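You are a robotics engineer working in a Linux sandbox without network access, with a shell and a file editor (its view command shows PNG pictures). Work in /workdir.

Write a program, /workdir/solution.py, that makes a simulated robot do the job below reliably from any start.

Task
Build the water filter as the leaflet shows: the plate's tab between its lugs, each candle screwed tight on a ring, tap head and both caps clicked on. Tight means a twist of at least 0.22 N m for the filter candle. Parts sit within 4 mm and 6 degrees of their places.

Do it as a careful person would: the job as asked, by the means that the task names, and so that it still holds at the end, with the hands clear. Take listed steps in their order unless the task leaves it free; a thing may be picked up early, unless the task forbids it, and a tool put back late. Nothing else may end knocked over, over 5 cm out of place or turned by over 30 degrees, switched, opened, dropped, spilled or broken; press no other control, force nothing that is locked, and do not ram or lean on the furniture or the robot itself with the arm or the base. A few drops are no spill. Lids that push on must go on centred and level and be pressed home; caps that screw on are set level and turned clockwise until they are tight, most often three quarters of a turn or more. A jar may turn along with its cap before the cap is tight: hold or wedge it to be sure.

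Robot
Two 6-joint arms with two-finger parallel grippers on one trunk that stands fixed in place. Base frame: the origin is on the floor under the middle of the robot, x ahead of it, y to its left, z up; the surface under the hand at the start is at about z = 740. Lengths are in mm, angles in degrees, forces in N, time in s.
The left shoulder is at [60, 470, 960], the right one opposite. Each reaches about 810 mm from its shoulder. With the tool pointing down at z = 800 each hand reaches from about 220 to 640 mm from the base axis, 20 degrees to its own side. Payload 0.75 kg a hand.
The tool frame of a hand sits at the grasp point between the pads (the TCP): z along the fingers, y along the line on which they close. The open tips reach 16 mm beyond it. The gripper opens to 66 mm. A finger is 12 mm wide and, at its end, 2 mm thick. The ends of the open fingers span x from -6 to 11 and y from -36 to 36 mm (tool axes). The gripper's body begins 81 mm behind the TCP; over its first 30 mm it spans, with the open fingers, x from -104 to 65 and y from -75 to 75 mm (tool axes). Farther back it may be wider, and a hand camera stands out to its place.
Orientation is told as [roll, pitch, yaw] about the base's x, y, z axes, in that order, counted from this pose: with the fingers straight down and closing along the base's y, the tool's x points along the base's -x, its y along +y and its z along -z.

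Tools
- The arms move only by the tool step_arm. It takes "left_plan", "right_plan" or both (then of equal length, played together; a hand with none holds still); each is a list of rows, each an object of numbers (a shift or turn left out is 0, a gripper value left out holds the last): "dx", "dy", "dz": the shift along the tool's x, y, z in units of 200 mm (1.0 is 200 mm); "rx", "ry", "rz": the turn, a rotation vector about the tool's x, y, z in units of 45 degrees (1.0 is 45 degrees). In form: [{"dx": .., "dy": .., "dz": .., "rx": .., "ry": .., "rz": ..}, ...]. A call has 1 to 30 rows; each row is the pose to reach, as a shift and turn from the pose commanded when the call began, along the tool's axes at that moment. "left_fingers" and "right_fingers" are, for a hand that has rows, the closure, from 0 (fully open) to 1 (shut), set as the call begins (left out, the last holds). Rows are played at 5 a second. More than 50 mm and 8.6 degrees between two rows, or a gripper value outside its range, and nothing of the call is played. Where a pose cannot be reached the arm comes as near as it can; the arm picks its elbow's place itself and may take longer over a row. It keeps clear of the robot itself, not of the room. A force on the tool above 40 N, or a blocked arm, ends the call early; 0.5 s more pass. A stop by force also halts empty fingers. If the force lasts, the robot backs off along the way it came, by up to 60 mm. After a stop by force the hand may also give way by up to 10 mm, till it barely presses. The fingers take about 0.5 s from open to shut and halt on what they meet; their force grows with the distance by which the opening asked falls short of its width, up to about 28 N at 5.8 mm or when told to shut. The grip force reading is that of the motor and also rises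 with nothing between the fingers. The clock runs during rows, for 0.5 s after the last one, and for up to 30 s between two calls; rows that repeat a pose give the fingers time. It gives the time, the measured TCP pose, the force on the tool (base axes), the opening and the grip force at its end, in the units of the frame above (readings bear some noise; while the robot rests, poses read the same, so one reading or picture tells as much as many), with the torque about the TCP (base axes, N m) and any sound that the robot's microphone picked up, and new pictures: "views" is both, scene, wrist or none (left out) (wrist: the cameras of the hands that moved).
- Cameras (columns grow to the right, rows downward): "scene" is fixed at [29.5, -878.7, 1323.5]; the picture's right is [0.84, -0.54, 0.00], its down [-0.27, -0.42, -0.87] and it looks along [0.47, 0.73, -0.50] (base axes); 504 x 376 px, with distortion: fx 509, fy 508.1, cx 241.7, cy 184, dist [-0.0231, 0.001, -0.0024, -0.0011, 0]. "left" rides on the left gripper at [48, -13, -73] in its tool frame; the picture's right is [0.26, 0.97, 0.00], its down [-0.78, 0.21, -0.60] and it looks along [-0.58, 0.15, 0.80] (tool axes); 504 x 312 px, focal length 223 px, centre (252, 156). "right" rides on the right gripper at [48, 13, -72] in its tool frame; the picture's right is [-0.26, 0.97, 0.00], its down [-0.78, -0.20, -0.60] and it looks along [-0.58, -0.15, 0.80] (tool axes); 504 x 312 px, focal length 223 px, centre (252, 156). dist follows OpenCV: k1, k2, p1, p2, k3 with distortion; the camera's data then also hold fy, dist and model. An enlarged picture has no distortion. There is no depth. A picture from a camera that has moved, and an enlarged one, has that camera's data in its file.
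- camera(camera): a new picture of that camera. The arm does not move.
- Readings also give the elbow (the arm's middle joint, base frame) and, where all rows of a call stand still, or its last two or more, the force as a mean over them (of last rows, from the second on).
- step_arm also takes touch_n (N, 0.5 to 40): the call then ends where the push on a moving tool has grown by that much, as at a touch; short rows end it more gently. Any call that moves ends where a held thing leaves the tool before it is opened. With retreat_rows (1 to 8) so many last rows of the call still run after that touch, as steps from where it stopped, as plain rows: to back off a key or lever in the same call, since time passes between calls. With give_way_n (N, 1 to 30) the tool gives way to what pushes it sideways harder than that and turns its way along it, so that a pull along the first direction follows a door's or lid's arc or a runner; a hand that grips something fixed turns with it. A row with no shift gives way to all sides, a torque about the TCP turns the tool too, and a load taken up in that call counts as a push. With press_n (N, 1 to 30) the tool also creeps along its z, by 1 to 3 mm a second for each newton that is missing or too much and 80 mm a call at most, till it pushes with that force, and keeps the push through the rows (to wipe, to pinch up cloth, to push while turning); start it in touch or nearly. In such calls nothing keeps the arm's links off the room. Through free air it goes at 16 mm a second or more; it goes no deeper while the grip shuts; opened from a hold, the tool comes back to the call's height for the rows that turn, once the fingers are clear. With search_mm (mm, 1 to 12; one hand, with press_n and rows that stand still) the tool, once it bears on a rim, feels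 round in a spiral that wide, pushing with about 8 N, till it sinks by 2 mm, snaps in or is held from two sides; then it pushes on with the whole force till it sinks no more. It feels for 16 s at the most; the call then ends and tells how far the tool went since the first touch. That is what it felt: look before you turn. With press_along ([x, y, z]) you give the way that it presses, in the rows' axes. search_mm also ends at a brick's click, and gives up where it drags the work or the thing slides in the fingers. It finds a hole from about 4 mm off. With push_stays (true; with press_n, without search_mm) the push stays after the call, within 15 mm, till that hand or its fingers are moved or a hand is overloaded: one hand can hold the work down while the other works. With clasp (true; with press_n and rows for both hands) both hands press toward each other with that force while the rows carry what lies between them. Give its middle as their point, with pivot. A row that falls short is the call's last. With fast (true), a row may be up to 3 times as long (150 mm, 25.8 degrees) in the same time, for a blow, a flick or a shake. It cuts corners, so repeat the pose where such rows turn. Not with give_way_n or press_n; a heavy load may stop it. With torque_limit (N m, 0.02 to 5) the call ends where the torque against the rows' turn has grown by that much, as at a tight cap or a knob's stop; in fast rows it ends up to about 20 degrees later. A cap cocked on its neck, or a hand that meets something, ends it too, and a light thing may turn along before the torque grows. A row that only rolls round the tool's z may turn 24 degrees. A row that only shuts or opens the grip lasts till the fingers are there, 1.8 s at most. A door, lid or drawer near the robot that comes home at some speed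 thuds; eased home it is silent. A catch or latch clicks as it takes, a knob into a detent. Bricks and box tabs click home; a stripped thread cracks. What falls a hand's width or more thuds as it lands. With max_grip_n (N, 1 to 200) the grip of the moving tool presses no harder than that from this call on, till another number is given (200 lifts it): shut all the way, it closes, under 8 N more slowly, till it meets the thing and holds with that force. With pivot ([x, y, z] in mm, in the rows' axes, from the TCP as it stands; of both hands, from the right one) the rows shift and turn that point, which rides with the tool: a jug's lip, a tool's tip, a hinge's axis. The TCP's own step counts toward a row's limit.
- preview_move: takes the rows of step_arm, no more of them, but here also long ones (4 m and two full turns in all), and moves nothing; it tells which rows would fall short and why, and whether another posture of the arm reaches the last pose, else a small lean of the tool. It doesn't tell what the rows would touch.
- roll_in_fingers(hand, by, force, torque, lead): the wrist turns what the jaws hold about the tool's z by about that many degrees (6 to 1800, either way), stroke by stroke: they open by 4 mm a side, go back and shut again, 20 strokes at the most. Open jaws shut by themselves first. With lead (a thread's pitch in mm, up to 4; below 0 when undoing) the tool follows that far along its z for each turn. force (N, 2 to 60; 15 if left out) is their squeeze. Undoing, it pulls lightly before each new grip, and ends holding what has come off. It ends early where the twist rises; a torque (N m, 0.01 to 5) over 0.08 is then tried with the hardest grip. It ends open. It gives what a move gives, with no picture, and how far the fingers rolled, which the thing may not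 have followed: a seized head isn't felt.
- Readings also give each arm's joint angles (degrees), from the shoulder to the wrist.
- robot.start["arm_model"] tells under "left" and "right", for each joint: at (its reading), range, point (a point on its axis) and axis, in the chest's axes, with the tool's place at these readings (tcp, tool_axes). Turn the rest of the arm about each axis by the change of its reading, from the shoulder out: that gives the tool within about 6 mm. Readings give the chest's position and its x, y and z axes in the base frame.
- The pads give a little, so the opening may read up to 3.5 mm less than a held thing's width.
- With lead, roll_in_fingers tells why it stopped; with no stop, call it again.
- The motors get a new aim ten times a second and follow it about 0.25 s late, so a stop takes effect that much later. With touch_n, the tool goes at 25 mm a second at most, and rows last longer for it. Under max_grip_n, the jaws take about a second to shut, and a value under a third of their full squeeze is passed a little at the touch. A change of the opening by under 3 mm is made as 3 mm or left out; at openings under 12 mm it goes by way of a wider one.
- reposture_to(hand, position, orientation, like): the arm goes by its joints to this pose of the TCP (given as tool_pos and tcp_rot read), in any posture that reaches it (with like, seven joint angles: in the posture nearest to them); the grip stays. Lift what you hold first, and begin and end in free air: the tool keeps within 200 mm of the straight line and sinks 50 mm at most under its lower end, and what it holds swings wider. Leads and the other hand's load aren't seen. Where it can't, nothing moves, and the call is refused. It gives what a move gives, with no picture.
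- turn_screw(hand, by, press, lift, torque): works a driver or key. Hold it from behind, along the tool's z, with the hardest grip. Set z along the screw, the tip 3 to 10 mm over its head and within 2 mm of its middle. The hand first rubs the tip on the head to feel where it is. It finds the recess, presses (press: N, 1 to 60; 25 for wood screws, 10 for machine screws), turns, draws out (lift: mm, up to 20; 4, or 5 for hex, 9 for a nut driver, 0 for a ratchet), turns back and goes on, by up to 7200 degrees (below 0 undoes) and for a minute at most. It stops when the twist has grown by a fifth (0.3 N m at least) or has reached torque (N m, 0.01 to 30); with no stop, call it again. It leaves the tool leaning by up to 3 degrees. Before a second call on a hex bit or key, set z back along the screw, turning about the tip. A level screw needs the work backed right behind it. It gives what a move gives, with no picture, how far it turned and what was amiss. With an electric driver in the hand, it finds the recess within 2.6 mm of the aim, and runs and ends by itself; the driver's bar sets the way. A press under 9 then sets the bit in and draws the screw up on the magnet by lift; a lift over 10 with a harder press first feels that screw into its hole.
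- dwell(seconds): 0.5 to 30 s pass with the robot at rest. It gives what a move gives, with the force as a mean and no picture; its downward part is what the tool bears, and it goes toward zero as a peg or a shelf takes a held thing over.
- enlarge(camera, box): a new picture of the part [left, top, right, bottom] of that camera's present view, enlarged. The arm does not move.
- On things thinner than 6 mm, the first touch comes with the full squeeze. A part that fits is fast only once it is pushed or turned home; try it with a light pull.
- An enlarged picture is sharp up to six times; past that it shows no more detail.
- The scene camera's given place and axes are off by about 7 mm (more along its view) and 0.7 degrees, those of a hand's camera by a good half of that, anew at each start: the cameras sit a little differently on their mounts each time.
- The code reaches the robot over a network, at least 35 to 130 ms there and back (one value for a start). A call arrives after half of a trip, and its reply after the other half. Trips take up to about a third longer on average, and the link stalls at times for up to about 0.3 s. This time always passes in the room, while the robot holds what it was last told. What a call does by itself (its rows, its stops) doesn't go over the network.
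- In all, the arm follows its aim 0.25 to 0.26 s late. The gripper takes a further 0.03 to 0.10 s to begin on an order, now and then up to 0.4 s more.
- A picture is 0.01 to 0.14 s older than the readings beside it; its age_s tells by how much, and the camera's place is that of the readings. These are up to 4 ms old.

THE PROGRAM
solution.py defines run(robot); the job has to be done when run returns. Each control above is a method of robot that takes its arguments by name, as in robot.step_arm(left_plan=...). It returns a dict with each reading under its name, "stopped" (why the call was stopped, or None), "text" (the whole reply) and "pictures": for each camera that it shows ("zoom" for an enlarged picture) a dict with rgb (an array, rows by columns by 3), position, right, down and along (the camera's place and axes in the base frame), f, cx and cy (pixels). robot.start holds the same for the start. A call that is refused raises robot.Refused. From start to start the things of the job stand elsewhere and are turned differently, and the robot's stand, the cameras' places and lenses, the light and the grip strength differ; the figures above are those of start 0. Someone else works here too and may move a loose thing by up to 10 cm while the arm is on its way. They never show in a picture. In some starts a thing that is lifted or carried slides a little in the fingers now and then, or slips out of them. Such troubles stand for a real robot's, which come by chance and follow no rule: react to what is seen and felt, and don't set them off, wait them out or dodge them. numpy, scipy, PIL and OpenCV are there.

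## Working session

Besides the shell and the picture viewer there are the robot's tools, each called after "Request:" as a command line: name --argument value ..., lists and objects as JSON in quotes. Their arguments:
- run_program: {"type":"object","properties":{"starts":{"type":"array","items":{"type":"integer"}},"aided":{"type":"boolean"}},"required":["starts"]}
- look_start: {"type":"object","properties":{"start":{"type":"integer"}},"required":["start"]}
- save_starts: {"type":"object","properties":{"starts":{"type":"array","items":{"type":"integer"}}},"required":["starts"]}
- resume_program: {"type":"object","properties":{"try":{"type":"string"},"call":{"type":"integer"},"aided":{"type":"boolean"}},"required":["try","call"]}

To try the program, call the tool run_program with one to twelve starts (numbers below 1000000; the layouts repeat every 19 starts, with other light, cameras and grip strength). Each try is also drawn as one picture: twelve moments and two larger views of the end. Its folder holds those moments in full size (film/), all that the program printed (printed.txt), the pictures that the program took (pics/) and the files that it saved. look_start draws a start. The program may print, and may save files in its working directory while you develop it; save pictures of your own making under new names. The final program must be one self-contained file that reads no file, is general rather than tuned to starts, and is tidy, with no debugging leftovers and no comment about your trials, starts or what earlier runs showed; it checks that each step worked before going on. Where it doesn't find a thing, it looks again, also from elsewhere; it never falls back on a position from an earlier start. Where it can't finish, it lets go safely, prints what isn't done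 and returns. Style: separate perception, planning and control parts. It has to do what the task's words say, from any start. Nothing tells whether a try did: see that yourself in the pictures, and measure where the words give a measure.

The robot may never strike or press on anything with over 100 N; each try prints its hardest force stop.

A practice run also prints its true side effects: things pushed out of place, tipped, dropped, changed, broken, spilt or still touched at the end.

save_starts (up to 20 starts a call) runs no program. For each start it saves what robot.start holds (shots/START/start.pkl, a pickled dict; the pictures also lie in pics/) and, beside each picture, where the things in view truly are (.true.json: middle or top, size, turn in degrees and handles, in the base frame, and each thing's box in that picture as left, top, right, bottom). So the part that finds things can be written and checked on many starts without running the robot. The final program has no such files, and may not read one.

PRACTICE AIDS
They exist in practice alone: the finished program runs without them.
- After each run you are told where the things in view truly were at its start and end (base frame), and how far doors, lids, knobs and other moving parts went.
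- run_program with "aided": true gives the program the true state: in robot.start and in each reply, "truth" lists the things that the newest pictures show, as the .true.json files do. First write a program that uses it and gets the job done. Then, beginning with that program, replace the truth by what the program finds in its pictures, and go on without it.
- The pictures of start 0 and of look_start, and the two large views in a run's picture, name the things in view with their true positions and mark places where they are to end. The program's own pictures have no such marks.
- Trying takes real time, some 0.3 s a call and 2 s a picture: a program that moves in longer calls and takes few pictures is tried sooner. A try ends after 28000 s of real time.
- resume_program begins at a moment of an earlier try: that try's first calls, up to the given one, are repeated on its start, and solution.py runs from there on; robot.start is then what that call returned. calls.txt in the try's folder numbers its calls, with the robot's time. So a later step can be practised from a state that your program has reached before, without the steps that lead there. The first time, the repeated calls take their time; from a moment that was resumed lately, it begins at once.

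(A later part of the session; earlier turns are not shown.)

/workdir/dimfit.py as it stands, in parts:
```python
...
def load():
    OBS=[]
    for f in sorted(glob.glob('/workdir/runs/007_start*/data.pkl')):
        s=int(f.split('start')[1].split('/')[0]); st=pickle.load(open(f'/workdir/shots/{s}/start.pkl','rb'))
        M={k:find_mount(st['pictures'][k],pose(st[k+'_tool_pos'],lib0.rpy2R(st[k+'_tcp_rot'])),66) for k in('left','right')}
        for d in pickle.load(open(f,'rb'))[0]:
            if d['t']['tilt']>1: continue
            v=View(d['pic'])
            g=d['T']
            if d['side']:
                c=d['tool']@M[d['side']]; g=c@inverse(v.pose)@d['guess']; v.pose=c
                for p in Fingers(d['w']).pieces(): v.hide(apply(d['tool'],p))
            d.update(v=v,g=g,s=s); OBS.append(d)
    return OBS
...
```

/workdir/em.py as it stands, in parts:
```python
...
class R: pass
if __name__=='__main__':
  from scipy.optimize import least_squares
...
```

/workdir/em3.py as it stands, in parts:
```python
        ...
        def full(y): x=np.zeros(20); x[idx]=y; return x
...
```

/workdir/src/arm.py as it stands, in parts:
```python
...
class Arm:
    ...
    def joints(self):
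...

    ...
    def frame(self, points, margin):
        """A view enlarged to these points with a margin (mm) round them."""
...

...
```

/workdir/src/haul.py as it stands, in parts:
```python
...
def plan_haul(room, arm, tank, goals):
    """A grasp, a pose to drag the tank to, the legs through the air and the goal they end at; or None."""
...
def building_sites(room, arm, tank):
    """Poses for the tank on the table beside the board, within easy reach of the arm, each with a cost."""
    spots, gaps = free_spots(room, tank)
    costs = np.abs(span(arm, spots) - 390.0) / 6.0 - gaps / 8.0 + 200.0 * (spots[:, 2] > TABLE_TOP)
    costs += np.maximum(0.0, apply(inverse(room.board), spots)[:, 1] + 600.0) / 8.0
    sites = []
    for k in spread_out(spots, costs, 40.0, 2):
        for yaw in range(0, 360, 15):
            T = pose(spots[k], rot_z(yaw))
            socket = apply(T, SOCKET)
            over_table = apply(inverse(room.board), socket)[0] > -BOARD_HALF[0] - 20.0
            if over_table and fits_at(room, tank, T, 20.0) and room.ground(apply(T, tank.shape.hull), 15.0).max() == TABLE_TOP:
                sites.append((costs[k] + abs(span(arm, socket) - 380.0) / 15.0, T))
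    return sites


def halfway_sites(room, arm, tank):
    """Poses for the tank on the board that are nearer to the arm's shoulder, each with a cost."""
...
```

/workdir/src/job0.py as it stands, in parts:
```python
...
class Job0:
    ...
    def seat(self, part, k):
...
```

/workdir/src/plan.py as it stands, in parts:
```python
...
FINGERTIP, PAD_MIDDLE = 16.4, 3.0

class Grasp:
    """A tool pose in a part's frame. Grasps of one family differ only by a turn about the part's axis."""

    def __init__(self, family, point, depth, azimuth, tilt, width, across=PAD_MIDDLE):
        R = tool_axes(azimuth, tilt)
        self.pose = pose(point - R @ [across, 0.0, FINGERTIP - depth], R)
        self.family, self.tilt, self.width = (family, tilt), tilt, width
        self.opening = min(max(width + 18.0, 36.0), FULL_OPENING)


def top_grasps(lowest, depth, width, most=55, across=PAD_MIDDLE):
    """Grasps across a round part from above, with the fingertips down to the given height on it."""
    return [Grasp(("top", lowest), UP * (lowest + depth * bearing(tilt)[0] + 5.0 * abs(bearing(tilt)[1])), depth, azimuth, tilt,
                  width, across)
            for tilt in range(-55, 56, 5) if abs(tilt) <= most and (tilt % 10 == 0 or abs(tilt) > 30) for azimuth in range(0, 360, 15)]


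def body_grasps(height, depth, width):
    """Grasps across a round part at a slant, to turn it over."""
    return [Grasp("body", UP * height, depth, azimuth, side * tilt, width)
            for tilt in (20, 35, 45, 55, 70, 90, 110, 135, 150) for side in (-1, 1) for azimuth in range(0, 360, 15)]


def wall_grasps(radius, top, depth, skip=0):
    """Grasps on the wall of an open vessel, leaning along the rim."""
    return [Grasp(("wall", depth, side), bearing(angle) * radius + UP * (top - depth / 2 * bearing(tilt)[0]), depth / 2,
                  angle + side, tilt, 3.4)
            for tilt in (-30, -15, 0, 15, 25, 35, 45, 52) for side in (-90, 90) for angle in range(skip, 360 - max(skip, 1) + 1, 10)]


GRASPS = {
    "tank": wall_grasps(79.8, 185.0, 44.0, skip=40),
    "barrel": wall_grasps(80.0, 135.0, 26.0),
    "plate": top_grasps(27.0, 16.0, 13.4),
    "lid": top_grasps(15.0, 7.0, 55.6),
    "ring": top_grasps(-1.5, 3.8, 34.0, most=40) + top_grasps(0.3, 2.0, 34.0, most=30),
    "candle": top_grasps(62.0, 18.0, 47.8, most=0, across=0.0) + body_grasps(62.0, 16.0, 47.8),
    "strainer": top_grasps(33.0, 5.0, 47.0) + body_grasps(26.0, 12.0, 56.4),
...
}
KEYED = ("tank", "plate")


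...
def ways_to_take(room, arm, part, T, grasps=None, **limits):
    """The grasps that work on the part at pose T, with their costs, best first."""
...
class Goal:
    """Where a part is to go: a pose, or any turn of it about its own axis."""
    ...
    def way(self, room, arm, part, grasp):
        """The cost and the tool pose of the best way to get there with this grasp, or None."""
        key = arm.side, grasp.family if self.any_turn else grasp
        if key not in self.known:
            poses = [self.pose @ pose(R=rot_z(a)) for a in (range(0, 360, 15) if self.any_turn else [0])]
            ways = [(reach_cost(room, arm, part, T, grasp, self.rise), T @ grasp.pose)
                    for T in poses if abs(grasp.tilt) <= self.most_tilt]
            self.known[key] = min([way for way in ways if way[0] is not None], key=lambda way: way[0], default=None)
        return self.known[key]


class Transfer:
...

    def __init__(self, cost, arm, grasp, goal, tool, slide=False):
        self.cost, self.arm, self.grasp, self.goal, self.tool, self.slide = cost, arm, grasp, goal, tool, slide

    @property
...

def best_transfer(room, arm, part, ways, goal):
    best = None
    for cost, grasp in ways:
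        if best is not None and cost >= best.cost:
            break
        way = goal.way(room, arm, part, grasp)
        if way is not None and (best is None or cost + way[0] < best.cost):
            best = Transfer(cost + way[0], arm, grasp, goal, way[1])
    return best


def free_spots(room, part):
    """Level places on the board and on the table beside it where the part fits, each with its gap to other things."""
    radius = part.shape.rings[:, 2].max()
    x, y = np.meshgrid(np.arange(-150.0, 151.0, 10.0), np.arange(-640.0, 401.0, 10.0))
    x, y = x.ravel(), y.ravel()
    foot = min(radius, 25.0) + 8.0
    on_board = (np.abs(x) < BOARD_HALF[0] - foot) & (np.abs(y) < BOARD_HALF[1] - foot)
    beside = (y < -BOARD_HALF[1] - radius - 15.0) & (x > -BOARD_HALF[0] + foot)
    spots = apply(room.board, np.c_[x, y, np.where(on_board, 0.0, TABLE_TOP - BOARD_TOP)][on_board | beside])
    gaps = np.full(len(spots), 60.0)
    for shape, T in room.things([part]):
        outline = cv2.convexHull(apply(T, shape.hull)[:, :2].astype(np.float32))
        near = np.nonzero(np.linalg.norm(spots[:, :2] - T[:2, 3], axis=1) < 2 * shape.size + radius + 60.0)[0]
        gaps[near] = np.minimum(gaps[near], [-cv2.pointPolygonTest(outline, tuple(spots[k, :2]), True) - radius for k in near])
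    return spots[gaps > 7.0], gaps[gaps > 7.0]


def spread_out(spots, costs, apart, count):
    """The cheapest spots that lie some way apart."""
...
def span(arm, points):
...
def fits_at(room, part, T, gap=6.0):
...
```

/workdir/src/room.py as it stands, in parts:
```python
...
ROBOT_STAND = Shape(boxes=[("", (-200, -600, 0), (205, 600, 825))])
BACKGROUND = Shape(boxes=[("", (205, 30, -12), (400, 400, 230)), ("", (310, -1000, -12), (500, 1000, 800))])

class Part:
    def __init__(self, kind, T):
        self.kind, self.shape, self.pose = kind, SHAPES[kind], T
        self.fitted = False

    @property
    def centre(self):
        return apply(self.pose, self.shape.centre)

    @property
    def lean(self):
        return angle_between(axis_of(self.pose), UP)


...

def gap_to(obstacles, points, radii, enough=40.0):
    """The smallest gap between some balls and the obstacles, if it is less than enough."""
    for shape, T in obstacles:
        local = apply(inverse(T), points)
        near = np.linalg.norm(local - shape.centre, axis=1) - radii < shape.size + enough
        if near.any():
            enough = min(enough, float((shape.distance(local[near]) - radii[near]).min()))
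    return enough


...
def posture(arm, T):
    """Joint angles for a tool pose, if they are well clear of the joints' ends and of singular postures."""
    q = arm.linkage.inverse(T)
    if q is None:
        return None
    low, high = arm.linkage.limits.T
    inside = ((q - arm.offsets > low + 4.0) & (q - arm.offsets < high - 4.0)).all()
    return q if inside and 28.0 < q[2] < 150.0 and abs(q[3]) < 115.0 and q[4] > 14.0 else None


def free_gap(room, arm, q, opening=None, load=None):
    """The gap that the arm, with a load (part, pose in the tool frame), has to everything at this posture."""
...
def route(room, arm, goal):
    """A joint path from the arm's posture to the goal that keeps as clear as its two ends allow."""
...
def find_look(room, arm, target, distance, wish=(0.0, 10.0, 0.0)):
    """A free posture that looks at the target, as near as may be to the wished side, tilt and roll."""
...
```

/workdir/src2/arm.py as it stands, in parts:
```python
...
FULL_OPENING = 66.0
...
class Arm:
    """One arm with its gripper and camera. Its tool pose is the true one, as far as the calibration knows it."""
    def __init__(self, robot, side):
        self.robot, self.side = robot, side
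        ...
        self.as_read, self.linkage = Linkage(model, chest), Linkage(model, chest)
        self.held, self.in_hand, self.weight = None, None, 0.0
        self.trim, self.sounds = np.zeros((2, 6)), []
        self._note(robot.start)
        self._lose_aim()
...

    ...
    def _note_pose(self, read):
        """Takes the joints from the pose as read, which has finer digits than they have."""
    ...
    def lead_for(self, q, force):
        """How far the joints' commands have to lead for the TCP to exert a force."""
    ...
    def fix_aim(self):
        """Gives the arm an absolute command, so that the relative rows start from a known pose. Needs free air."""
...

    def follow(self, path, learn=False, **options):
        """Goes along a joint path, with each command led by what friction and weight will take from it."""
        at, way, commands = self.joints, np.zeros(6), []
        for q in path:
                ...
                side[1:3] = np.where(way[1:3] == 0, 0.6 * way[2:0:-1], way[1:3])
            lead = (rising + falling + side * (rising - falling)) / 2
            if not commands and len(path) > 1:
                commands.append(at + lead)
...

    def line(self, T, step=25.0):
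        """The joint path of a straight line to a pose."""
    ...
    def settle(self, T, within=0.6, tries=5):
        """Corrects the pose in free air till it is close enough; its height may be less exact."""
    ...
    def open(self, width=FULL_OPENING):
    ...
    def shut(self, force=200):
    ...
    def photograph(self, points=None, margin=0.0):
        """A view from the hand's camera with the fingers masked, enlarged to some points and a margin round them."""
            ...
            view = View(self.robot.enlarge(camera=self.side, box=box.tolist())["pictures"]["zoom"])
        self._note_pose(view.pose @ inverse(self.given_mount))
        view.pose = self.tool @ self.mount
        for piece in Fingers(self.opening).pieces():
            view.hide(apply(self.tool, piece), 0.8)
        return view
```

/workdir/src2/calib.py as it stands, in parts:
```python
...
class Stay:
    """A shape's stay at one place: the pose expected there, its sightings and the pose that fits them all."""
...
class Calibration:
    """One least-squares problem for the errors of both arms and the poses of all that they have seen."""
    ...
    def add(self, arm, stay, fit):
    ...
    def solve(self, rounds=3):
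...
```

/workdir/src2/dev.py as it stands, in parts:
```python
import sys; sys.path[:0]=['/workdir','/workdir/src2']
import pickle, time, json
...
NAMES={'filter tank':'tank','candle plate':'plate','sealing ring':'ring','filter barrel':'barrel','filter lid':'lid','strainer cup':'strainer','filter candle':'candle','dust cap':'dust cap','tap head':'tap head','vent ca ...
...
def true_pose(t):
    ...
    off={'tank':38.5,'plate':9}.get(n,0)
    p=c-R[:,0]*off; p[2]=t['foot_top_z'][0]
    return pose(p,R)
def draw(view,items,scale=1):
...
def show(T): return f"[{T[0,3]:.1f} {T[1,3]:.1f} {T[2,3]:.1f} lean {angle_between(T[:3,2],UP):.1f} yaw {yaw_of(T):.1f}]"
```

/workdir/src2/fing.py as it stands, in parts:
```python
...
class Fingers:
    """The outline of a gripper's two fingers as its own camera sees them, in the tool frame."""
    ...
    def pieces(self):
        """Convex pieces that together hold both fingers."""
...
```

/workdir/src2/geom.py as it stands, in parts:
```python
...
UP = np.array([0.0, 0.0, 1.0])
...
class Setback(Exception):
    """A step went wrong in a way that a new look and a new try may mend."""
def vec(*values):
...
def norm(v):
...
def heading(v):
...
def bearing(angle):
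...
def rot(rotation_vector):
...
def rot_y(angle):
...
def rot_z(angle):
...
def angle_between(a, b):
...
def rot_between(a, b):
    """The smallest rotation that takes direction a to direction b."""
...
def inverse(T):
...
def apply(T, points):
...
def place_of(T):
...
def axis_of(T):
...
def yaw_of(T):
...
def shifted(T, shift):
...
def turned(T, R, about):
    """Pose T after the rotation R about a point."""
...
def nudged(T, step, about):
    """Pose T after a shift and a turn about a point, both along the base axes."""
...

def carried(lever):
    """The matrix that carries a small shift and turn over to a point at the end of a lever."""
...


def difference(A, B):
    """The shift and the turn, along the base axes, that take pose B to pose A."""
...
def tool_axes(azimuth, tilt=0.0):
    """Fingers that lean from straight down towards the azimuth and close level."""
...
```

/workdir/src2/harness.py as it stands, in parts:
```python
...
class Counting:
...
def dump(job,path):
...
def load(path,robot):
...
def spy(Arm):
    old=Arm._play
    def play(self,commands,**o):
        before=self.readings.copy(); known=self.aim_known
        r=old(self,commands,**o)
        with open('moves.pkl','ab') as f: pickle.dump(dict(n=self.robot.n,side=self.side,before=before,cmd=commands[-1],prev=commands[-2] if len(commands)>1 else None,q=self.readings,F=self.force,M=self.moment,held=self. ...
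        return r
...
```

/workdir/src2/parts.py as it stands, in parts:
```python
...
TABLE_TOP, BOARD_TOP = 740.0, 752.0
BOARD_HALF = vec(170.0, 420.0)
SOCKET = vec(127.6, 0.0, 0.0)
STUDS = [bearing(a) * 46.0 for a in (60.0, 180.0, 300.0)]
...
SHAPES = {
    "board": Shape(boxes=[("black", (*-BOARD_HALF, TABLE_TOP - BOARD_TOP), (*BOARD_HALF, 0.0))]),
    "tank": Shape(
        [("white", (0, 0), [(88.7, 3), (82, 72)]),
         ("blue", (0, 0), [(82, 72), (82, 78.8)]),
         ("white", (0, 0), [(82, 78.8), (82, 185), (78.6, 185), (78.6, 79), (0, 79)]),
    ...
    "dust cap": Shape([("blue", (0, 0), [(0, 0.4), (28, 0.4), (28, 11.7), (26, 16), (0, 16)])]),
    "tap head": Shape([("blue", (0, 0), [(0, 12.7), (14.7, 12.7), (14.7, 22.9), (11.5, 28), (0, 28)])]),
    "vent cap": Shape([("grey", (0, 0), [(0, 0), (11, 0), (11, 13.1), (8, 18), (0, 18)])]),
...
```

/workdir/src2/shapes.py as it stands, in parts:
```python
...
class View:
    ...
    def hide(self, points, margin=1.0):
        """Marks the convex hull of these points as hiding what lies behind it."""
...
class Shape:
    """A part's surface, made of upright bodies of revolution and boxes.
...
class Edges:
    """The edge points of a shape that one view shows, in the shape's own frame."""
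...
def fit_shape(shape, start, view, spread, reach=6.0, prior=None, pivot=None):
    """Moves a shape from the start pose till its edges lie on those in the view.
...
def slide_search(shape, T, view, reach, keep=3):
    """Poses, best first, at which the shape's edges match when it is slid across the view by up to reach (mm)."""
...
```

View /tmp/a.png

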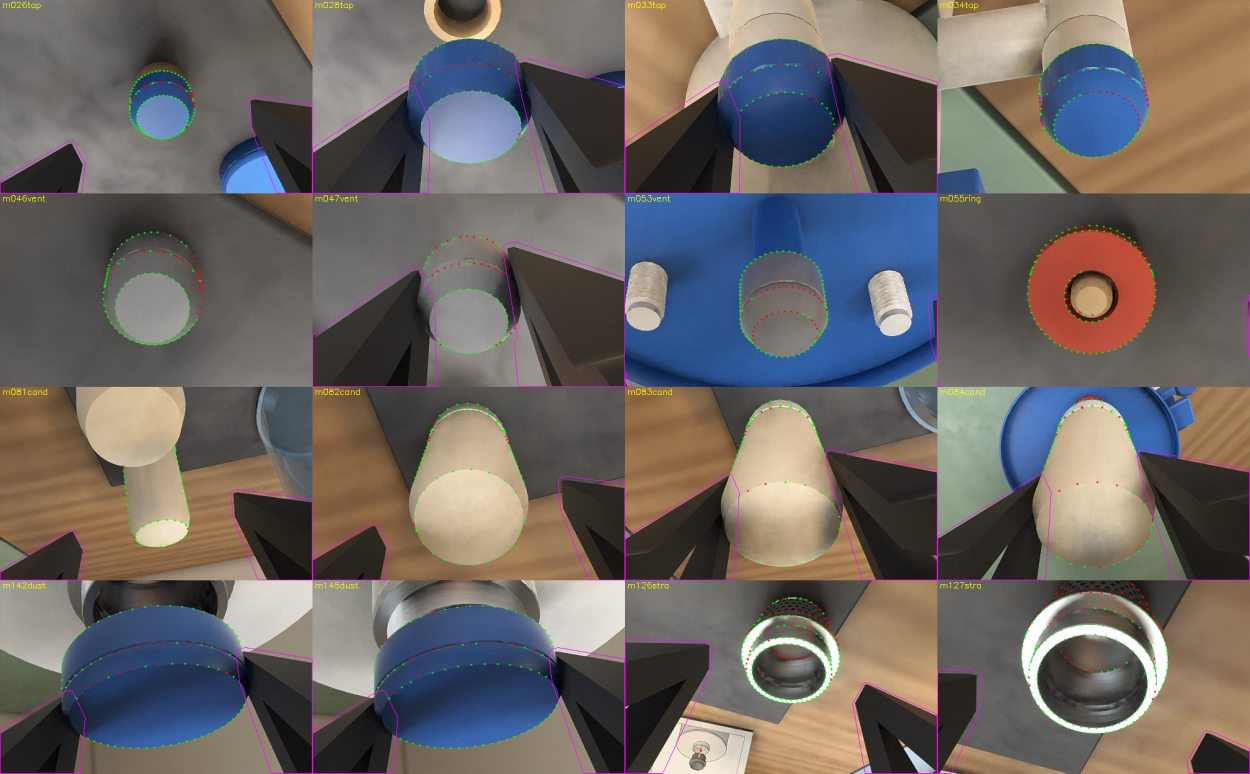

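```bash
cd /workdir/src2; cp ../src/{room,plan,haul}.py .
python3 - <<'EOF'
s=open('parts.py').read()
s=s.replace('''"tap head": Shape([("blue", (0, 0), [(0, 12.7), (14.7, 12.7), (14.7, 22.9), (11.5, 28), (0, 28)])]),''',
'''"tap head": Shape([("blue", (0, 0), [(0, 0), (8.5, 0), (8.5, 12.7), (14.7, 12.7), (14.7, 22.9), (11.5, 28), (0, 28)])]),''')
s+='''
KEYED = ("board", "tank", "plate")

# What holds a part ready on the board, and how high it holds it.
HOLDERS = {"ring": (Shape([("", (0, 0), [(5.2, 0), (5.2, 16), (0, 16)])]), 8.0),
           "tap head": (Shape([("", (0, 0), [(13.5, 0), (13.5, 12.5), (0, 12.5)])]), 0.0)}

# The leans of a part's axis at which it can rest on a level top, besides upright.
OTHER_RESTS = {"candle": (90.5,), "strainer": (80.0, 180.0), "tap head": (90.0, 180.0), "vent cap": (90.0, 180.0),
               "dust cap": (180.0, 90.0), "barrel": (90.0,)}


class Seat:
    """Where a part sits on its carrier, how far it slides in, and how high it must be lifted to get there."""

    def __init__(self, kind, carrier, place, entry, rise=0.0, clicks=False):
        self.kind, self.carrier, self.place, self.entry, self.clicks = kind, carrier, place, entry, clicks
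        self.rise = max(rise, entry) + 25.0


LEAFLET = ([Seat("tap head", "tank", SOCKET + UP * 112.8, 13.0, clicks=True),
            Seat("plate", "tank", UP * 175.6, 10.0),
            Seat("vent cap", "plate", UP * 43.5, 14.0, clicks=True)]
           + [Seat("ring", "plate", stud + UP * 17.2, 20.0) for stud in STUDS]
           + [Seat("candle", "plate", stud + UP * 21.8, 16.0) for stud in STUDS]
           + [Seat("barrel", "plate", UP * 17.2, 9.0, rise=112.0),
              Seat("lid", "barrel", UP * 126.6, 9.0),
              Seat("strainer", "lid", UP * 1.0, 28.0),
              Seat("dust cap", "strainer", UP * 31.6, 11.0, clicks=True)])


def rest_pose(shape, spot, lean=0.0, yaw=0.0):
    """The pose of a shape that rests on a level top with its middle over the spot."""
    T = pose(R=rot_z(yaw) @ rot_y(lean))
    middle = apply(T, shape.centre)
    lowest = apply(T, shape.hull)[:, 2].min() if lean else 0.0
    return shifted(T, spot - [middle[0], middle[1], lowest])
'''
open('parts.py','w').write(s)

s=open('room.py').read()
old=s[s.index('class Part:'):s.index('def gap_to')]
s=s.replace(old,'''# How far a part may be from the pose expected of it: shifts (mm) and turns (degrees) along the base axes.
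STANDING = vec(30.0, 30.0, 0.6, 0.2, 0.2, 10.0)
LOOSE = vec(30.0, 30.0, 6.0, 6.0, 6.0, 10.0)


class Part:
    def __init__(self, kind, T, spread):
        self.kind, self.shape = kind, SHAPES[kind]
        self.seat, self.lost = None, False
        self.expect(T, spread)

    def expect(self, T, spread):
        """Begins a new stay: earlier sightings no longer tell where the part is."""
        self.stay = Stay(self.shape, T, spread)

    @property
    def pose(self):
        return self.stay.pose

    @property
    def centre(self):
        return apply(self.pose, self.shape.centre)

    @property
    def lean(self):
        return angle_between(axis_of(self.pose), UP)


class Room:
    """What is known to stand on the table."""

    def __init__(self):
        self.board, self.parts, self.holders = None, [], []

    def of_kind(self, kind):
        return [part for part in self.parts if part.kind == kind]

    def the(self, kind):
        return self.of_kind(kind)[0]

    def stack(self):
        return [part for part in self.parts if part.kind == "tank" or part.seat is not None]

    def seat_pose(self, seat):
        return self.the(seat.carrier).pose @ pose(seat.place)

    def on_board(self, points):
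        """The points in the board's frame."""
        return apply(inverse(self.board.pose), points)

    def ground(self, points, margin=0.0):
        """The height of the board or the table under each point."""
        if self.board is None:
            return np.full(np.shape(points)[:-1], BOARD_TOP)
        over = (np.abs(self.on_board(points)[..., :2]) < BOARD_HALF + np.asarray(margin)[..., None]).all(-1)
        return np.where(over, BOARD_TOP, TABLE_TOP)

    def things(self, without=()):
        return ([(part.shape, part.pose) for part in self.parts if part not in without and not part.lost]
                + [(shape, pose([*stay.pose[:2, 3], BOARD_TOP])) for shape, stay in self.holders])

    def obstacles(self, without=()):
        behind = [] if self.board is None else [(BACKGROUND, self.board.pose)]
        return self.things(without) + [(ROBOT_STAND, pose())] + behind


''')
s=s.replace("((q - arm.offsets > low + 4.0) & (q - arm.offsets < high - 4.0)).all()","((q > low + 4.0) & (q < high - 4.0)).all()")
open('room.py','w').write(s)

s=open('plan.py').read()
s=s.replace('KEYED = ("tank", "plate")\n','')
s=s.replace('apply(room.board, np.c_','apply(room.board.pose, np.c_')
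open('plan.py','w').write(s)
s=open('haul.py').read()
s=s.replace('apply(inverse(room.board), spots)','room.on_board(spots)').replace('apply(inverse(room.board), socket)','room.on_board(socket)')
open('haul.py','w').write(s)
EOF
cat > ../t_haul.py <<'EOF'
import sys; sys.path[:0]=['/workdir/src2']
from haul import *; from dev import *
import glob
class R: pass
def seed(room,truth):
    room.board=Part('board',true_pose([x for x in truth if 'board' in x['name']][0]),STANDING)
    for x in truth:
        if x['name'] in NAMES and 'board' not in x['name']:
            T=true_pose(x); p=Part(NAMES[x['name']],T,STANDING if x['tilt']==0 else LOOSE); room.parts.append(p)
            if p.kind in HOLDERS: room.holders.append((HOLDERS[p.kind][0],p.stay))
def truth(s):
    t=json.load(open(glob.glob(f'/workdir/shots/{s}/pics/*scene*true.json')[0])); return t if isinstance(t,list) else t['things']
def world(s):
    r=R(); r.start=pickle.load(open(f'/workdir/shots/{s}/start.pkl','rb'))
    room=Room(); seed(room,truth(s))
    return room,Arm(r,'left'),Arm(r,'right')
if __name__=='__main__':
  for s in map(int,sys.argv[1:]):
    room,L,Rr=world(s); tank=room.the('tank'); t0=time.time()
    for k in range(3):
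        arm=Rr; p=plan_haul(room,Rr,tank,building_sites(room,Rr,tank))
        if not p: arm=L; p=plan_haul(room,L,tank,halfway_sites(room,Rr,tank))
        if not p: print(s,'NONE',span(Rr,tank.centre),span(L,tank.centre),len(halfway_sites(room,Rr,tank)),'%.1f s'%(time.time()-t0)); break
        g,d,legs,T=p; rel=lambda T:room.on_board(place_of(T))[:2].round()
        print(s,arm.side,'tilt',g.tilt,'r %.0f>%.0f'%(span(arm,tank.centre),span(arm,place_of(d))),rel(d),'q',posture(arm,tank.pose@g.pose).round(),'swung',legs[1][-1].round(),'to',rel(T),'yaw %.0f'%yaw_of(T),'%.1f s'%(time.time()-t0))
        tank.expect(T,STANDING)
        if arm is Rr: break
EOF
cd ..; python3 - <<'EOF'
from t_haul import *
for s in range(19):
    print(s,[(NAMES[x['name']][:4],[int(v) for v in x['centre']],[int(v) for v in x['size']],int(x['yaw']),x['tilt']) for x in truth(s) if x['name'] in NAMES and x['tilt']!=0])
EOF
```

```text
0 [('stra', [581, 346, 768], [56, 53, 42], 53, 25), ('cand', [589, -439, 776], [49, 49, 103], 11, 90), ('cand', [505, -441, 776], [49, 49, 103], -34, 90), ('cand', [400, -433, 776], [49, 49, 103], 108, 90)]
1 [('cand', [530, -389, 776], [49, 49, 103], 82, 90), ('cand', [424, -402, 776], [49, 49, 103], 118, 90)]
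2 [('lid', [475, 521, 765], [170, 170, 29], 71, 8), ('cand', [699, -288, 776], [49, 49, 103], -162, 90)]
3 [('lid', [344, 485, 765], [170, 170, 29], 175, 8), ('cand', [371, -322, 776], [49, 49, 103], -115, 90)]
4 [('cand', [570, -392, 776], [49, 49, 103], -162, 90)]
5 []
6 [('cand', [465, -303, 776], [49, 49, 103], -45, 90)]
7 [('stra', [681, 495, 765], [56, 53, 42], -177, 81), ('cand', [692, -305, 776], [49, 49, 103], 57, 90)]
8 [('lid', [340, 409, 764], [170, 170, 29], -171, 8), ('cand', [576, -383, 776], [49, 49, 103], 111, 90)]
9 [('cand', [571, -347, 776], [49, 49, 103], 90, 90)]
10 [('cand', [596, -296, 776], [49, 49, 103], 76, 90)]
11 [('cand', [497, -345, 776], [49, 49, 103], 0, 90)]
12 [('cand', [537, -397, 776], [49, 49, 103], 149, 90), ('cand', [459, -382, 776], [49, 49, 103], 85, 90)]
13 []
14 [('lid', [369, 413, 764], [170, 170, 29], -70, 8), ('stra', [585, 420, 767], [56, 53, 42], -110, 19)]
15 []
16 [('cand', [504, -265, 776], [49, 49, 103], 40, 90)]
17 [('cand', [481, -351, 776], [49, 49, 103], -21, 90)]
18 [('cand', [620, -322, 776], [49, 49, 103], -74, 90), ('cand', [530, -301, 776], [49, 49, 103], 38, 90)]
```

```bash
cd /workdir/src2; python3 - <<'EOF'
s=open('arm.py').read()
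s=s.replace('''    def follow(self, path, learn=False, **options):
        """Goes along a joint path, with each command led by what friction and weight will take from it."""''',
'''    def follow(self, path, learn=False, push=None, **options):
        """Goes along a joint path, with each command led by what friction, weight and a push will take from it."""''')
s=s.replace('''            lead = (rising + falling + side * (rising - falling)) / 2
''','''            lead = (rising + falling + side * (rising - falling)) / 2 + (0.0 if push is None else self.lead_for(q, push))
''')
s=s.replace('''        self._note_pose(view.pose @ inverse(self.given_mount))
        view.pose = self.tool @ self.mount
        for piece in Fingers(self.opening).pieces():
            view.hide(apply(self.tool, piece), 0.8)
        return view
''','''        self._note_pose(view.pose @ inverse(self.given_mount))
        return self.placed(view, self.tool)

    def placed(self, view, tool):
        """The view as the camera has it at this tool pose."""
        view.pose, view.hidden = tool @ self.mount, np.zeros_like(view.hidden)
        for piece in Fingers(self.opening).pieces():
            view.hide(apply(tool, piece), 0.8)
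        return view
''')
s=s.replace("self.held, self.in_hand, self.weight = None, None, 0.0","self.held, self.in_hand, self.grasp, self.weight = None, None, None, 0.0")
open('arm.py','w').write(s)

s=open('room.py').read()
s=s.replace('''        self.stay = Stay(self.shape, T, spread)
''','''        self.stay = Stay(self.shape, T, spread)

    def renew(self, T=None):
        """Begins a new stay that rests as the last one did, after the part may have slid."""
        T = self.pose if T is None else T
        self.expect(slid(self.stay.expected, T), self.stay.spread)
        self.stay.pose = T
''')
open('room.py','w').write(s)

s=open('geom.py').read()
s=s.replace('''def carried(lever):''','''def slid(T, like):
    """Pose T after the level shift and the turn about the vertical that bring it nearest to another."""
    R = like[:3, :3] @ T[:3, :3].T
    return pose([*like[:2, 3], T[2, 3]], rot_z(heading([R[0, 0] + R[1, 1], R[1, 0] - R[0, 1]])) @ T[:3, :3])


def carried(lever):''')
open('geom.py','w').write(s)

s=open('plan.py').read()
old=s[s.index('class Grasp:'):s.index('GRASPS = {')]
s=s.replace(old,'''class Grasp:
    """A tool pose in a part's frame. Grasps of one family differ only by a turn about the part's axis."""

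    def __init__(self, family, T, width):
        self.family, self.pose, self.width = family, T, width
        self.tilt = angle_between(axis_of(T), -UP)
        self.opening = min(max(width + 18.0, 36.0), FULL_OPENING)


def tool_at(point, depth, azimuth, tilt, across=PAD_MIDDLE):
    """The tool pose that has a point between its pads, at some depth behind the fingertips."""
    R = tool_axes(azimuth, tilt)
    return pose(point - R @ [across, 0.0, FINGERTIP - depth], R)


def top_grasps(lowest, depth, width, most=55, across=PAD_MIDDLE):
    """Grasps across a round part from above, with the fingertips down to the given height on it."""
    tilts = [tilt for tilt in range(-55, 56, 5) if abs(tilt) <= most and (tilt % 10 == 0 or abs(tilt) > 30)]
    heights = {tilt: lowest + depth * bearing(tilt)[0] + 5.0 * abs(bearing(tilt)[1]) for tilt in tilts}
    return [Grasp(("top", lowest, tilt), tool_at(UP * heights[tilt], depth, azimuth, tilt, across), width)
            for tilt in tilts for azimuth in range(0, 360, 15)]


def body_grasps(height, depth, width):
    """Grasps across a round part at a slant, to turn it over."""
    return [Grasp(("body", side * tilt), tool_at(UP * height, depth, azimuth, side * tilt), width)
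            for tilt in (20, 35, 45, 55, 70, 90, 110, 135, 150) for side in (-1, 1) for azimuth in range(0, 360, 15)]


def wall_grasps(radius, top, depth, skip=0):
    """Grasps on the wall of an open vessel, leaning along the rim."""
    return [Grasp(("wall", side, tilt),
                  tool_at(bearing(angle) * radius + UP * (top - depth / 2 * bearing(tilt)[0]), depth / 2, angle + side, tilt), 3.4)
            for tilt in (-30, -15, 0, 15, 25, 35, 45, 52) for side in (-90, 90) for angle in range(skip, 361 - max(skip, 1), 10)]


''')
s=s.replace("for T in poses if abs(grasp.tilt) <= self.most_tilt]","for T in poses if grasp.tilt <= self.most_tilt]")
s=s.replace('''    def __init__(self, cost, arm, grasp, goal, tool, slide=False):
        self.cost, self.arm, self.grasp, self.goal, self.tool, self.slide = cost, arm, grasp, goal, tool, slide
''','''    def __init__(self, cost, arm, grasp, goal, tool):
        self.cost, self.arm, self.grasp, self.goal, self.tool = cost, arm, grasp, goal, tool
''')
s+='''

def seat_goal(room, seat):
    return Goal(room.seat_pose(seat), seat.kind not in KEYED, seat.rise, 7.0 if seat.kind == "candle" else 46.0)


def resting_goals(room, arm, builder, part, lean, count):
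    """Goals on the board for a part at this lean, where the arm can leave it and the builder can take it."""
    spots, gaps = free_spots(room, part)
    costs = np.maximum(span(builder, spots), 470.0) + 1.5 * np.maximum(span(arm, spots) - 580.0, 0.0) - 1.5 * gaps
    costs += 0.1 * np.linalg.norm(spots - part.centre, axis=1) + 300.0 * (spots[:, 2] < BOARD_TOP)
    for k in spread_out(spots, costs, 35.0, count):
        for yaw in range(0, 360, 30) if lean or part.kind in KEYED else [0]:
            T = rest_pose(part.shape, spots[k], lean, yaw)
            if fits_at(room, part, T):
                yield Goal(T, part.kind not in KEYED)


def next_transfer(room, arms, builder, part, goal):
    """The transfer that brings a part to its goal, or else to a rest from which the way there is shorter."""
    ways = {arm: ways_to_take(room, arm, part, part.pose) for arm in arms if span(arm, part.centre) < 900.0}
    direct = best_transfer(room, builder, part, ways.get(builder, []), goal)
    if direct is not None and direct.cost < 30.0:
        return direct
    best = (np.inf, None) if direct is None else (direct.cost - 12.0, direct)
    for lean in sorted((0.0, *OTHER_RESTS.get(part.kind, ()))):
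        if best[1] is not None and lean or lean > part.lean + 15.0:
            break
        for arm in [arm for arm in ways if ways[arm]]:
            for rest in resting_goals(room, arm, builder, part, lean, 2 if lean else 5):
                first = best_transfer(room, arm, part, ways[arm], rest)
                if first is not None and first.cost < best[0]:
                    onward = onward_cost(room, builder, part, rest.pose, goal)
                    best = min(best, (first.cost + onward, first), key=lambda option: option[0])
    if best[1] is None:
        raise Setback(f"no arm can take the {part.kind} where it is")
    return best[1]


def onward_cost(room, builder, part, T, goal):
    """The cost of the builder's next transfer from pose T, or a high one that grows with what is left to do."""
    lean = angle_between(axis_of(T), UP)
    ways = ways_to_take(room, builder, part, T)
    if lean < 1.0:
        onward = best_transfer(room, builder, part, ways, goal)
        if onward is not None:
            return onward.cost
    costs = [cost for cost, grasp in ways if grasp.tilt < 56.0]
    return 100.0 + lean + min(costs, default=50.0 + span(builder, place_of(T)) / 5.0)
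'''
open('plan.py','w').write(s)
EOF
cat > watch.py <<'EOF'
from haul import *

# =============================================================================
# Perception: measuring the parts with the hands' cameras
# =============================================================================

GOOD_FIT = 0.36
IN_HAND_SPREAD = vec(3.0, 0.8, 3.0, 2.0, 5.0, 2.5)


def best_fit(shape, guesses, view, slack, spread, pivot=None):
    fits = [fit_shape(shape, T, view, spread, prior=guess, pivot=pivot)
            for guess in guesses for T in slide_search(shape, guess, view, slack) + [guess]]
    return max(fits, key=lambda fit: fit.score)


class Watcher:
    """Keeps the room's poses and the arms' calibration true to the pictures."""

    def __init__(self, room, arms):
        self.room, self.calibration = room, Calibration(arms)

    def _with_blockers(self, view, arm, part):
        view.blockers = self.room.things([part, arm.held])
        if arm.held not in (None, part):
            view.blockers.append((arm.held.shape, view.pose @ inverse(arm.mount) @ arm.in_hand))
        return view

    def view_of(self, arm, part, T, margin):
        return self._with_blockers(arm.photograph(apply(T, part.shape.hull), margin), arm, part)

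    def share_seen(self, arm, part, tool):
        """The share of a part's edges that the camera would show at this tool pose."""
        edges = Edges(part.shape, part.pose, self._with_blockers(arm.placed(arm.lens, tool), arm, part))
        return len(edges.points) / max(edges.total, 1)

    def measure(self, arm, part, slack=8.0, steady=3.0):
        """Looks for a part within some slack of its pose. Where it has moved more than steady, a new stay begins."""
        view = self.view_of(arm, part, part.pose, slack + 4.0)
        spread = np.r_[slack, slack, part.stay.spread[2:5] + [0.8, 0.4, 0.4], 5.0]
        fit = best_fit(part.shape, [part.pose], view, slack, spread)
        middle = apply(fit.pose, part.shape.centre)
        twins = [other for other in self.room.of_kind(part.kind) if other not in (part, arm.held) and not other.lost]
        if fit.score < GOOD_FIT or any(norm(other.centre - middle) < 20.0 for other in twins):
            return False
        if norm(middle - part.centre) > steady:
            part.renew(fit.pose)
        self.calibration.add(arm, part.stay, fit)
        return True

    def measure_in_hand(self, arm):
        """Finds how the held part lies between the fingers."""
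        part, tool = arm.held, arm.tool
        T = tool @ arm.in_hand
        view = self.view_of(arm, part, T, 10.0)
        axes = np.kron(np.eye(2), tool[:3, :3])
        stiffness = axes @ np.diag(IN_HAND_SPREAD ** -2.0) @ axes.T
        pads = apply(tool, [PAD_MIDDLE, 0.0, 6.0])
        fit = best_fit(part.shape, [T], view, 4.0, stiffness, apply(inverse(T), pads))
        if fit.score < GOOD_FIT + 0.08:
            slips = [shifted(turned(T, rot(tool[:3, 1] * angle), pads), -UP * sink)
                     for angle in (0, -10, 10, -22, 22, -36, 36) for sink in (0.0, 7.0)]
            other = best_fit(part.shape, slips, view, 12.0, stiffness, apply(inverse(T), pads))
            fit = other if other.score > fit.score + 0.08 else fit
        if fit.score > GOOD_FIT - 0.06:
            arm.in_hand = inverse(view.pose @ inverse(arm.mount)) @ fit.pose
        return fit.score > GOOD_FIT - 0.06
EOF
cat > work.py <<'EOF'
from watch import *

# =============================================================================
# Control: taking, carrying and fitting parts
# =============================================================================

GRIP = {"ring": 6.0}


def aligned(arm, goal, any_turn):
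    """The tool pose near the present one that has the held part at the goal pose."""
    held = (arm.tool @ arm.in_hand)[:3, :3]
    R = rot_between(held[:, 2], axis_of(goal)) @ held if any_turn else goal[:3, :3]
    return pose(place_of(goal), R) @ inverse(arm.in_hand)


def height_over(arm, T, axis):
    return float((place_of(arm.tool) - place_of(T)) @ axis)


class Worker:
    """The two arms at work. The right one builds; the left one brings what the right cannot reach."""

    def __init__(self, robot):
        self.left, self.right = Arm(robot, "left"), Arm(robot, "right")
        self.arms, self.room = (self.left, self.right), Room()
        self.watcher, self.parked = Watcher(self.room, self.arms), set()

    # ----- moving about

    def _go(self, arm, q):
        if q is None:
            raise Setback(f"a pose is beyond the {arm.side} arm's reach")
        arm.fix_aim()
        arm.follow(route(self.room, arm, q), learn=arm.held is None)

    def park(self, arm):
        if arm not in self.parked:
            self._go(arm, posture(arm, pose([330.0, arm.linkage.shoulder[1] * 0.92, 1090.0], tool_axes(0.0))))
            self.parked.add(arm)

    def travel(self, arm, q):
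        self.park(self.left if arm is self.right else self.right)
        self.parked.discard(arm)
        self._go(arm, q)

    def look_at(self, arm, part, wish=(0.0, 10.0, 0.0)):
        self.travel(arm, find_look(self.room, arm, part.centre, max(140.0, 2.0 * part.shape.size), wish))

    # ----- taking and leaving

    def approach(self, arm, part, grasp):
        """Goes to just before a grasp and measures the part from there."""
        expected = part.pose
        for distance in (2.0 * part.shape.size - 30.0, 75.0, 50.0):
            tool = expected @ grasp.pose
            q = posture(arm, shifted(tool, -axis_of(tool) * np.clip(distance, 50.0, 130.0)))
            if q is not None and free_gap(self.room, arm, q, FULL_OPENING) > 6.0:
                break
        if arm.opening < FULL_OPENING - 3.0:
            arm.open()
        self.travel(arm, q)
        part.renew()
        if not self.watcher.measure(arm, part, 20.0):
            part.lost = True
            raise Setback(f"the {part.kind} is not where it was")
        change = difference(part.pose, expected)
        if norm(change[:3]) > 12.0 or norm(change[3:]) > 12.0:
            raise Setback(f"the {part.kind} has moved")

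    def close_on(self, arm, part, grasp):
        tool = part.pose @ grasp.pose
        near = shifted(tool, -axis_of(tool) * 50.0)
        arm.glide(near)
        arm.settle(near, 1.5, 2)
        if grasp.opening < FULL_OPENING - 3.0:
            arm.open(grasp.opening)
        arm.glide(tool, step=8.0)
        arm.settle(tool, 0.8, 2)
        arm.shut(GRIP.get(part.kind, 200))
        arm.held, arm.grasp, arm.in_hand = part, grasp, inverse(arm.tool) @ part.pose
        arm.bare_trim = arm.trim.copy()
        self.check_grip(arm)

    def check_grip(self, arm):
        width = arm.grasp.width
        if not max(0.7 * width - 3.0, 0.8) < arm.opening < width + 8.0:
            raise Setback(f"the {arm.held.kind} is not between the fingers")

    def pick(self, arm, part, grasp, rise=45.0):
        self.approach(arm, part, grasp)
        self.close_on(arm, part, grasp)
        lifted = shifted(arm.tool, UP * rise)
        arm.glide(lifted, step=8.0)
        self.check_grip(arm)
        arm.trim += np.clip(arm.linkage.inverse(lifted) - arm.joints, -1.5, 1.5)
        if not self.watcher.measure_in_hand(arm):
            raise Setback(f"the {part.kind} does not show between the fingers")

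    def hold_over(self, arm, goal):
        """Carries the held part to high above its goal."""
        grasp = Grasp(object(), inverse(arm.in_hand), arm.grasp.width)
        way = goal.way(self.room, arm, arm.held, grasp)
        if way is None:
            raise Setback(f"the {arm.held.kind} cannot be brought to its place as it is held")
        self.travel(arm, arm.linkage.inverse(shifted(way[1], UP * goal.rise)))
        self.check_grip(arm)
        self.watcher.measure_in_hand(arm)

    def lower(self, arm, T, axis):
        """Goes down the axis till the tool is at pose T or is held up; returns the height that is left."""
        aim = height = height_over(arm, T, axis)
        while height > 0.5 and height - aim < 5.0:
            aim -= np.clip(aim / 2.0, 1.5, 3.0)
            arm.glide(shifted(T, axis * aim))
            height = height_over(arm, T, axis)
        return height

    def let_go(self, arm):
        """Opens the fingers with no push on the part, and draws them back."""
        arm.trim, arm.weight = arm.bare_trim, 0.0
        arm.follow([arm.joints])
        arm.open(arm.grasp.opening)
        arm.held.expect(arm.tool @ arm.in_hand, LOOSE)
        arm.held = None
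        arm.glide(shifted(arm.tool, -axis_of(arm.tool) * 50.0), step=10.0)

    def set_down(self, arm, goal):
        part = arm.held
        self.hold_over(arm, goal)
        tool = aligned(arm, goal.pose, goal.any_turn)
        arm.glide(shifted(tool, UP * 6.0), step=8.0)
        self.lower(arm, tool, UP)
        rest = slid(goal.pose, arm.tool @ arm.in_hand) if part.kind in KEYED else tool @ arm.in_hand
        self.let_go(arm)
        part.expect(rest, STANDING if angle_between(axis_of(rest), UP) < 1.0 else LOOSE)

    # ----- fitting

    def check_carrier(self, arm, carrier):
        """Makes sure, with the part in hand, that its carrier still stands where it was measured."""
        over = arm.tool
        tools = [shifted(over, over[:3, 1] * side + UP * up) for side in (0, -70, 70, -130, 130) for up in (0, 40)]
        ranked = sorted(tools, key=lambda T: norm(place_of(T) - place_of(over)) / 700.0 - self.watcher.share_seen(arm, carrier, T))
        for tool in ranked:
            q = posture(arm, tool)
            if q is not None and q[2] > 38.0 and free_gap(self.room, arm, q) > 12.0:
                break
        else:
            tool = over
        if norm(place_of(tool) - place_of(over)) > 1.0:
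            arm.glide(tool)
        before = carrier.centre
        if not self.watcher.measure(arm, carrier, 8.0, 2.0) or norm(carrier.centre - before) > 6.0:
            self.room.the("tank").lost = True
            raise Setback("the filter has moved")
        if norm(place_of(tool) - place_of(over)) > 1.0:
            arm.glide(over)

    def insert(self, arm, seat):
        """Lets the held part down into its seat; returns the tool's pose for a part that is home, and the seat's axis."""
        any_turn = seat.kind not in KEYED
        self.hold_over(arm, seat_goal(self.room, seat))
        self.check_carrier(arm, self.room.the(seat.carrier))
        goal = self.room.seat_pose(seat)
        axis = axis_of(goal)
        arm.glide(shifted(aligned(arm, goal, any_turn), axis * seat.rise))
        arm.glide(shifted(aligned(arm, goal, any_turn), axis * (seat.entry + 12.0)), step=10.0)
        self.watcher.measure_in_hand(arm)
        tool = aligned(arm, goal, any_turn)
        arm.settle(shifted(tool, axis * (seat.entry + 8.0)), 0.5)
        arm.glide(shifted(tool, axis * (seat.entry + 4.0)))
        arm.settle(shifted(tool, axis * (seat.entry + 3.0)), 0.7, 2)
        self.lower(arm, shifted(tool, axis * (2.5 if seat.kind == "ring" else 0.0)), axis)
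        return tool, axis

    def press(self, arm, axis):
        """Pushes harder and harder along the axis till a click is heard."""
        start, heard, correction = arm.tool, len(arm.sounds), np.zeros(6)
        for force in np.arange(6.0, 45.0, 3.0):
            drift = difference(start, arm.tool)
            depth = drift[:3] @ axis
            correction += 0.5 * np.r_[drift[:3] - depth * axis, drift[3:]]
            arm.glide(shifted(nudged(start, correction, place_of(start)), -axis * (depth + 1.0)), push=-axis * force)
            if any("snap" in sound or "click" in sound for sound in arm.sounds[heard:]):
                return True
            if arm.force @ axis > 33.0:
                break
        return False

    def inspect(self, arm, part, seat):
        """Measures a part and its carrier from two sides; returns the part's pose relative to its seat, or None."""
        carrier = self.room.the(seat.carrier)
        carrier.renew()
        if arm.opening < FULL_OPENING - 3.0:
            arm.open()
        seen = 0
        for wish in ((-20.0, 10.0, 50.0), (20.0, 10.0, -50.0)):
            self.look_at(arm, part, wish)
            seen += self.watcher.measure(arm, part, 8.0, 8.0)
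            self.watcher.measure(arm, carrier, 8.0, 8.0)
        return inverse(self.room.seat_pose(seat)) @ part.pose if seen else None
EOF
cat > exp1.py <<'EOF'
from work import *
from dev import *
import watch, t_haul
# ---- dev logging
_best=watch.best_fit; N=[0]
def logged(shape,guesses,view,slack,spread,pivot=None):
    f=_best(shape,guesses,view,slack,spread,pivot); N[0]+=1; kind=[k for k,v in SHAPES.items() if v is shape][0]
    cv2.imwrite(f'm{N[0]:03d}{kind[:4].strip()}.png',draw(view,[(shape,f.pose)]))
    print(f'  m{N[0]} {"hand " if pivot is not None else ""}{kind} {f.score:.2f}/{f.share:.2f} d',difference(f.pose,guesses[0]))
    return f
watch.best_fit=logged
_glide=Arm.glide
def glide(self,T,step=25.,**o):
    h=self.tool[2,3]; _glide(self,T,step,**o); d=difference(self.tool,T)
    if abs(T[2,3]-h)<9: print('    g z %.1f miss'%self.tool[2,3],d,'F',self.force,('push %.0f'%norm(o['push'])) if 'push' in o else '')
Arm.glide=glide
class Exp(Worker):
    def __init__(s,robot):
        super().__init__(robot); s.robot=robot; t_haul.seed(s.room,robot.start['truth'])
    def calibrate(s):
        room=s.room; tank=room.the('tank')
        for arm in (s.right,s.left):
            for wish,dist in (((0,10,0),330),((-30,20,70),300),((30,30,-70),300),((20,10,130),330),((-20,10,-130),330)):
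                s.travel(arm,find_look(room,arm,apply(tank.pose,[30,0,120]),dist,wish))
                view=s.watcher.view_of(arm,tank,tank.pose,40); fit=watch.best_fit(tank.shape,[tank.pose],view,40,[30,30,30,5,5,8]); s.watcher.calibration.add(arm,tank.stay,fit)
            for p in room.parts:
                if p.kind in ('plate','candle','dust cap','barrel','lid') and (span(arm,p.centre)<span(s.left if arm is s.right else s.right,p.centre)):
                    for wish in ((0,0,40),(0,30,-40)):
                        s.look_at(arm,p,wish); view=s.watcher.view_of(arm,p,p.pose,20); fit=watch.best_fit(p.shape,[p.pose],view,20,[20,20,8,3,3,8]); s.watcher.calibration.add(arm,p.stay,fit)
            print(arm.errors)
        d=tank.pose@inverse(tank.stay.expected)
        for p in room.parts+[room.board]:
            if not p.stay.sightings: p.stay.pose=slid(p.pose,d@p.pose)
    def push_on(s,arm,path,**o):
        for _ in range(4):
            try: return arm.follow(path,**o)
            except Setback as e:
                print('   ',e); arm.fix_aim(); k=int(np.argmin([np.abs(q-arm.joints).max() for q in path])); path=path[min(k+1,len(path)-1):]
        raise Setback('stuck')
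    def move_tank(s):
        room,arm=s.room,s.right; tank=room.the('tank')
        grasp,dragged,legs,goal=plan_haul(room,arm,tank,building_sites(room,arm,tank))
        s.approach(arm,tank,grasp); s.close_on(arm,tank,grasp)
        s.push_on(arm,arm.line(dragged@grasp.pose,8)); arm.weight=8.4
        for leg in legs:
            leg=[q.copy() for q in leg]
            if np.ptp([q[1] for q in leg])<.01 and abs(leg[0][1]-arm.joints[1])<2:
                for q in leg: q[1]=arm.joints[1]
            s.push_on(arm,leg)
        s.push_on(arm,arm.line(shifted(goal@grasp.pose,UP*10),5)); arm.weight=0.; s.push_on(arm,arm.line(goal@grasp.pose,4))
        s.let_go(arm); arm.open(); tank.expect(goal,STANDING+[0,0,.4,.1,.1,0])
        for wish in ((0,0,0),(20,10,80),(-20,10,-80)):
            s.look_at(arm,tank,wish); s.watcher.measure(arm,tank,25,8)
        print(show(tank.pose),arm.errors)
    def fetch(s,seat):
        room=s.room
        for _ in range(4):
            goal=seat_goal(room,seat); part=min([p for p in room.of_kind(seat.kind) if p.seat is None],key=lambda p:span(s.right,p.centre))
            tr=next_transfer(room,s.arms,s.right,part,goal); print('transfer',tr.arm.side,'%.1f'%tr.cost,tr.grasp.family,tr.goal is goal)
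            s.pick(tr.arm,part,tr.grasp)
            if tr.goal is goal: return part
            s.set_down(tr.arm,tr.goal)
    def install(s,seat):
        arm=s.right; part=s.fetch(seat); tool,axis=s.insert(arm,seat)
        if seat.clicks: print('click',s.press(arm,axis),arm.sounds)
        print('left',height_over(arm,tool,axis))
        if seat.kind=='candle': s.tool,s.axis,s.part=tool,axis,part; return
        s.finish(part,seat)
    def finish(s,part,seat):
        arm=s.right; s.let_go(arm); part.expect(slid(s.room.seat_pose(seat),part.pose),LOOSE); rel=s.inspect(arm,part,seat); print('SEATED',seat.kind,show(rel)); part.seat=seat
        part.stay.expected=slid(s.room.seat_pose(seat),part.pose); part.stay.spread=STANDING+[0,0,.4,.1,.1,0]; s.watcher.calibration.solve()
        t=s.robot.camera(camera='right')['truth']; print('  truth',[(NAMES[x['name']],x['centre'],x['foot_top_z'],x['tilt']) for x in t if NAMES.get(x['name']) in (part.kind,seat.carrier)])
    def steps(s):
        return [s.calibrate,s.move_tank]+[lambda seat=seat:s.install(seat) for seat in LEAFLET[:7]]+[lambda:None]
EOF
cd ..; cat > harness_solution.py <<'EOF'
import sys,glob; sys.path[:0]=['/workdir/src2','/workdir']
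from exp1 import *
import harness
RESUME=None; LAST=9
harness.spy(Arm)
def run(robot):
    robot=harness.Counting(robot); first=0
    if RESUME:
        f=glob.glob('/workdir/runs/%s/ck%02d_*.pkl'%RESUME)[0]; job=harness.load(f,robot); first=RESUME[1]; robot.n=int(f[:-4].split('_')[-1])
    else: job=Exp(robot)
    for k,step in enumerate(job.steps()):
        if k<first: continue
        harness.dump(job,f'ck{k:02d}_{robot.n}.pkl'); print('== step',k,'call',robot.n,'t',time.process_time()//1)
        if k>=LAST: break
        step()
EOF
cp harness_solution.py solution.py; sed -i "s/before=self.readings.copy()/before=self.joints.copy()/; s/q=self.readings/q=self.joints/; s/Arm._play/Arm.play/g" src2/harness.py; python3 -c "import solution"
```

```text
(no output)
```

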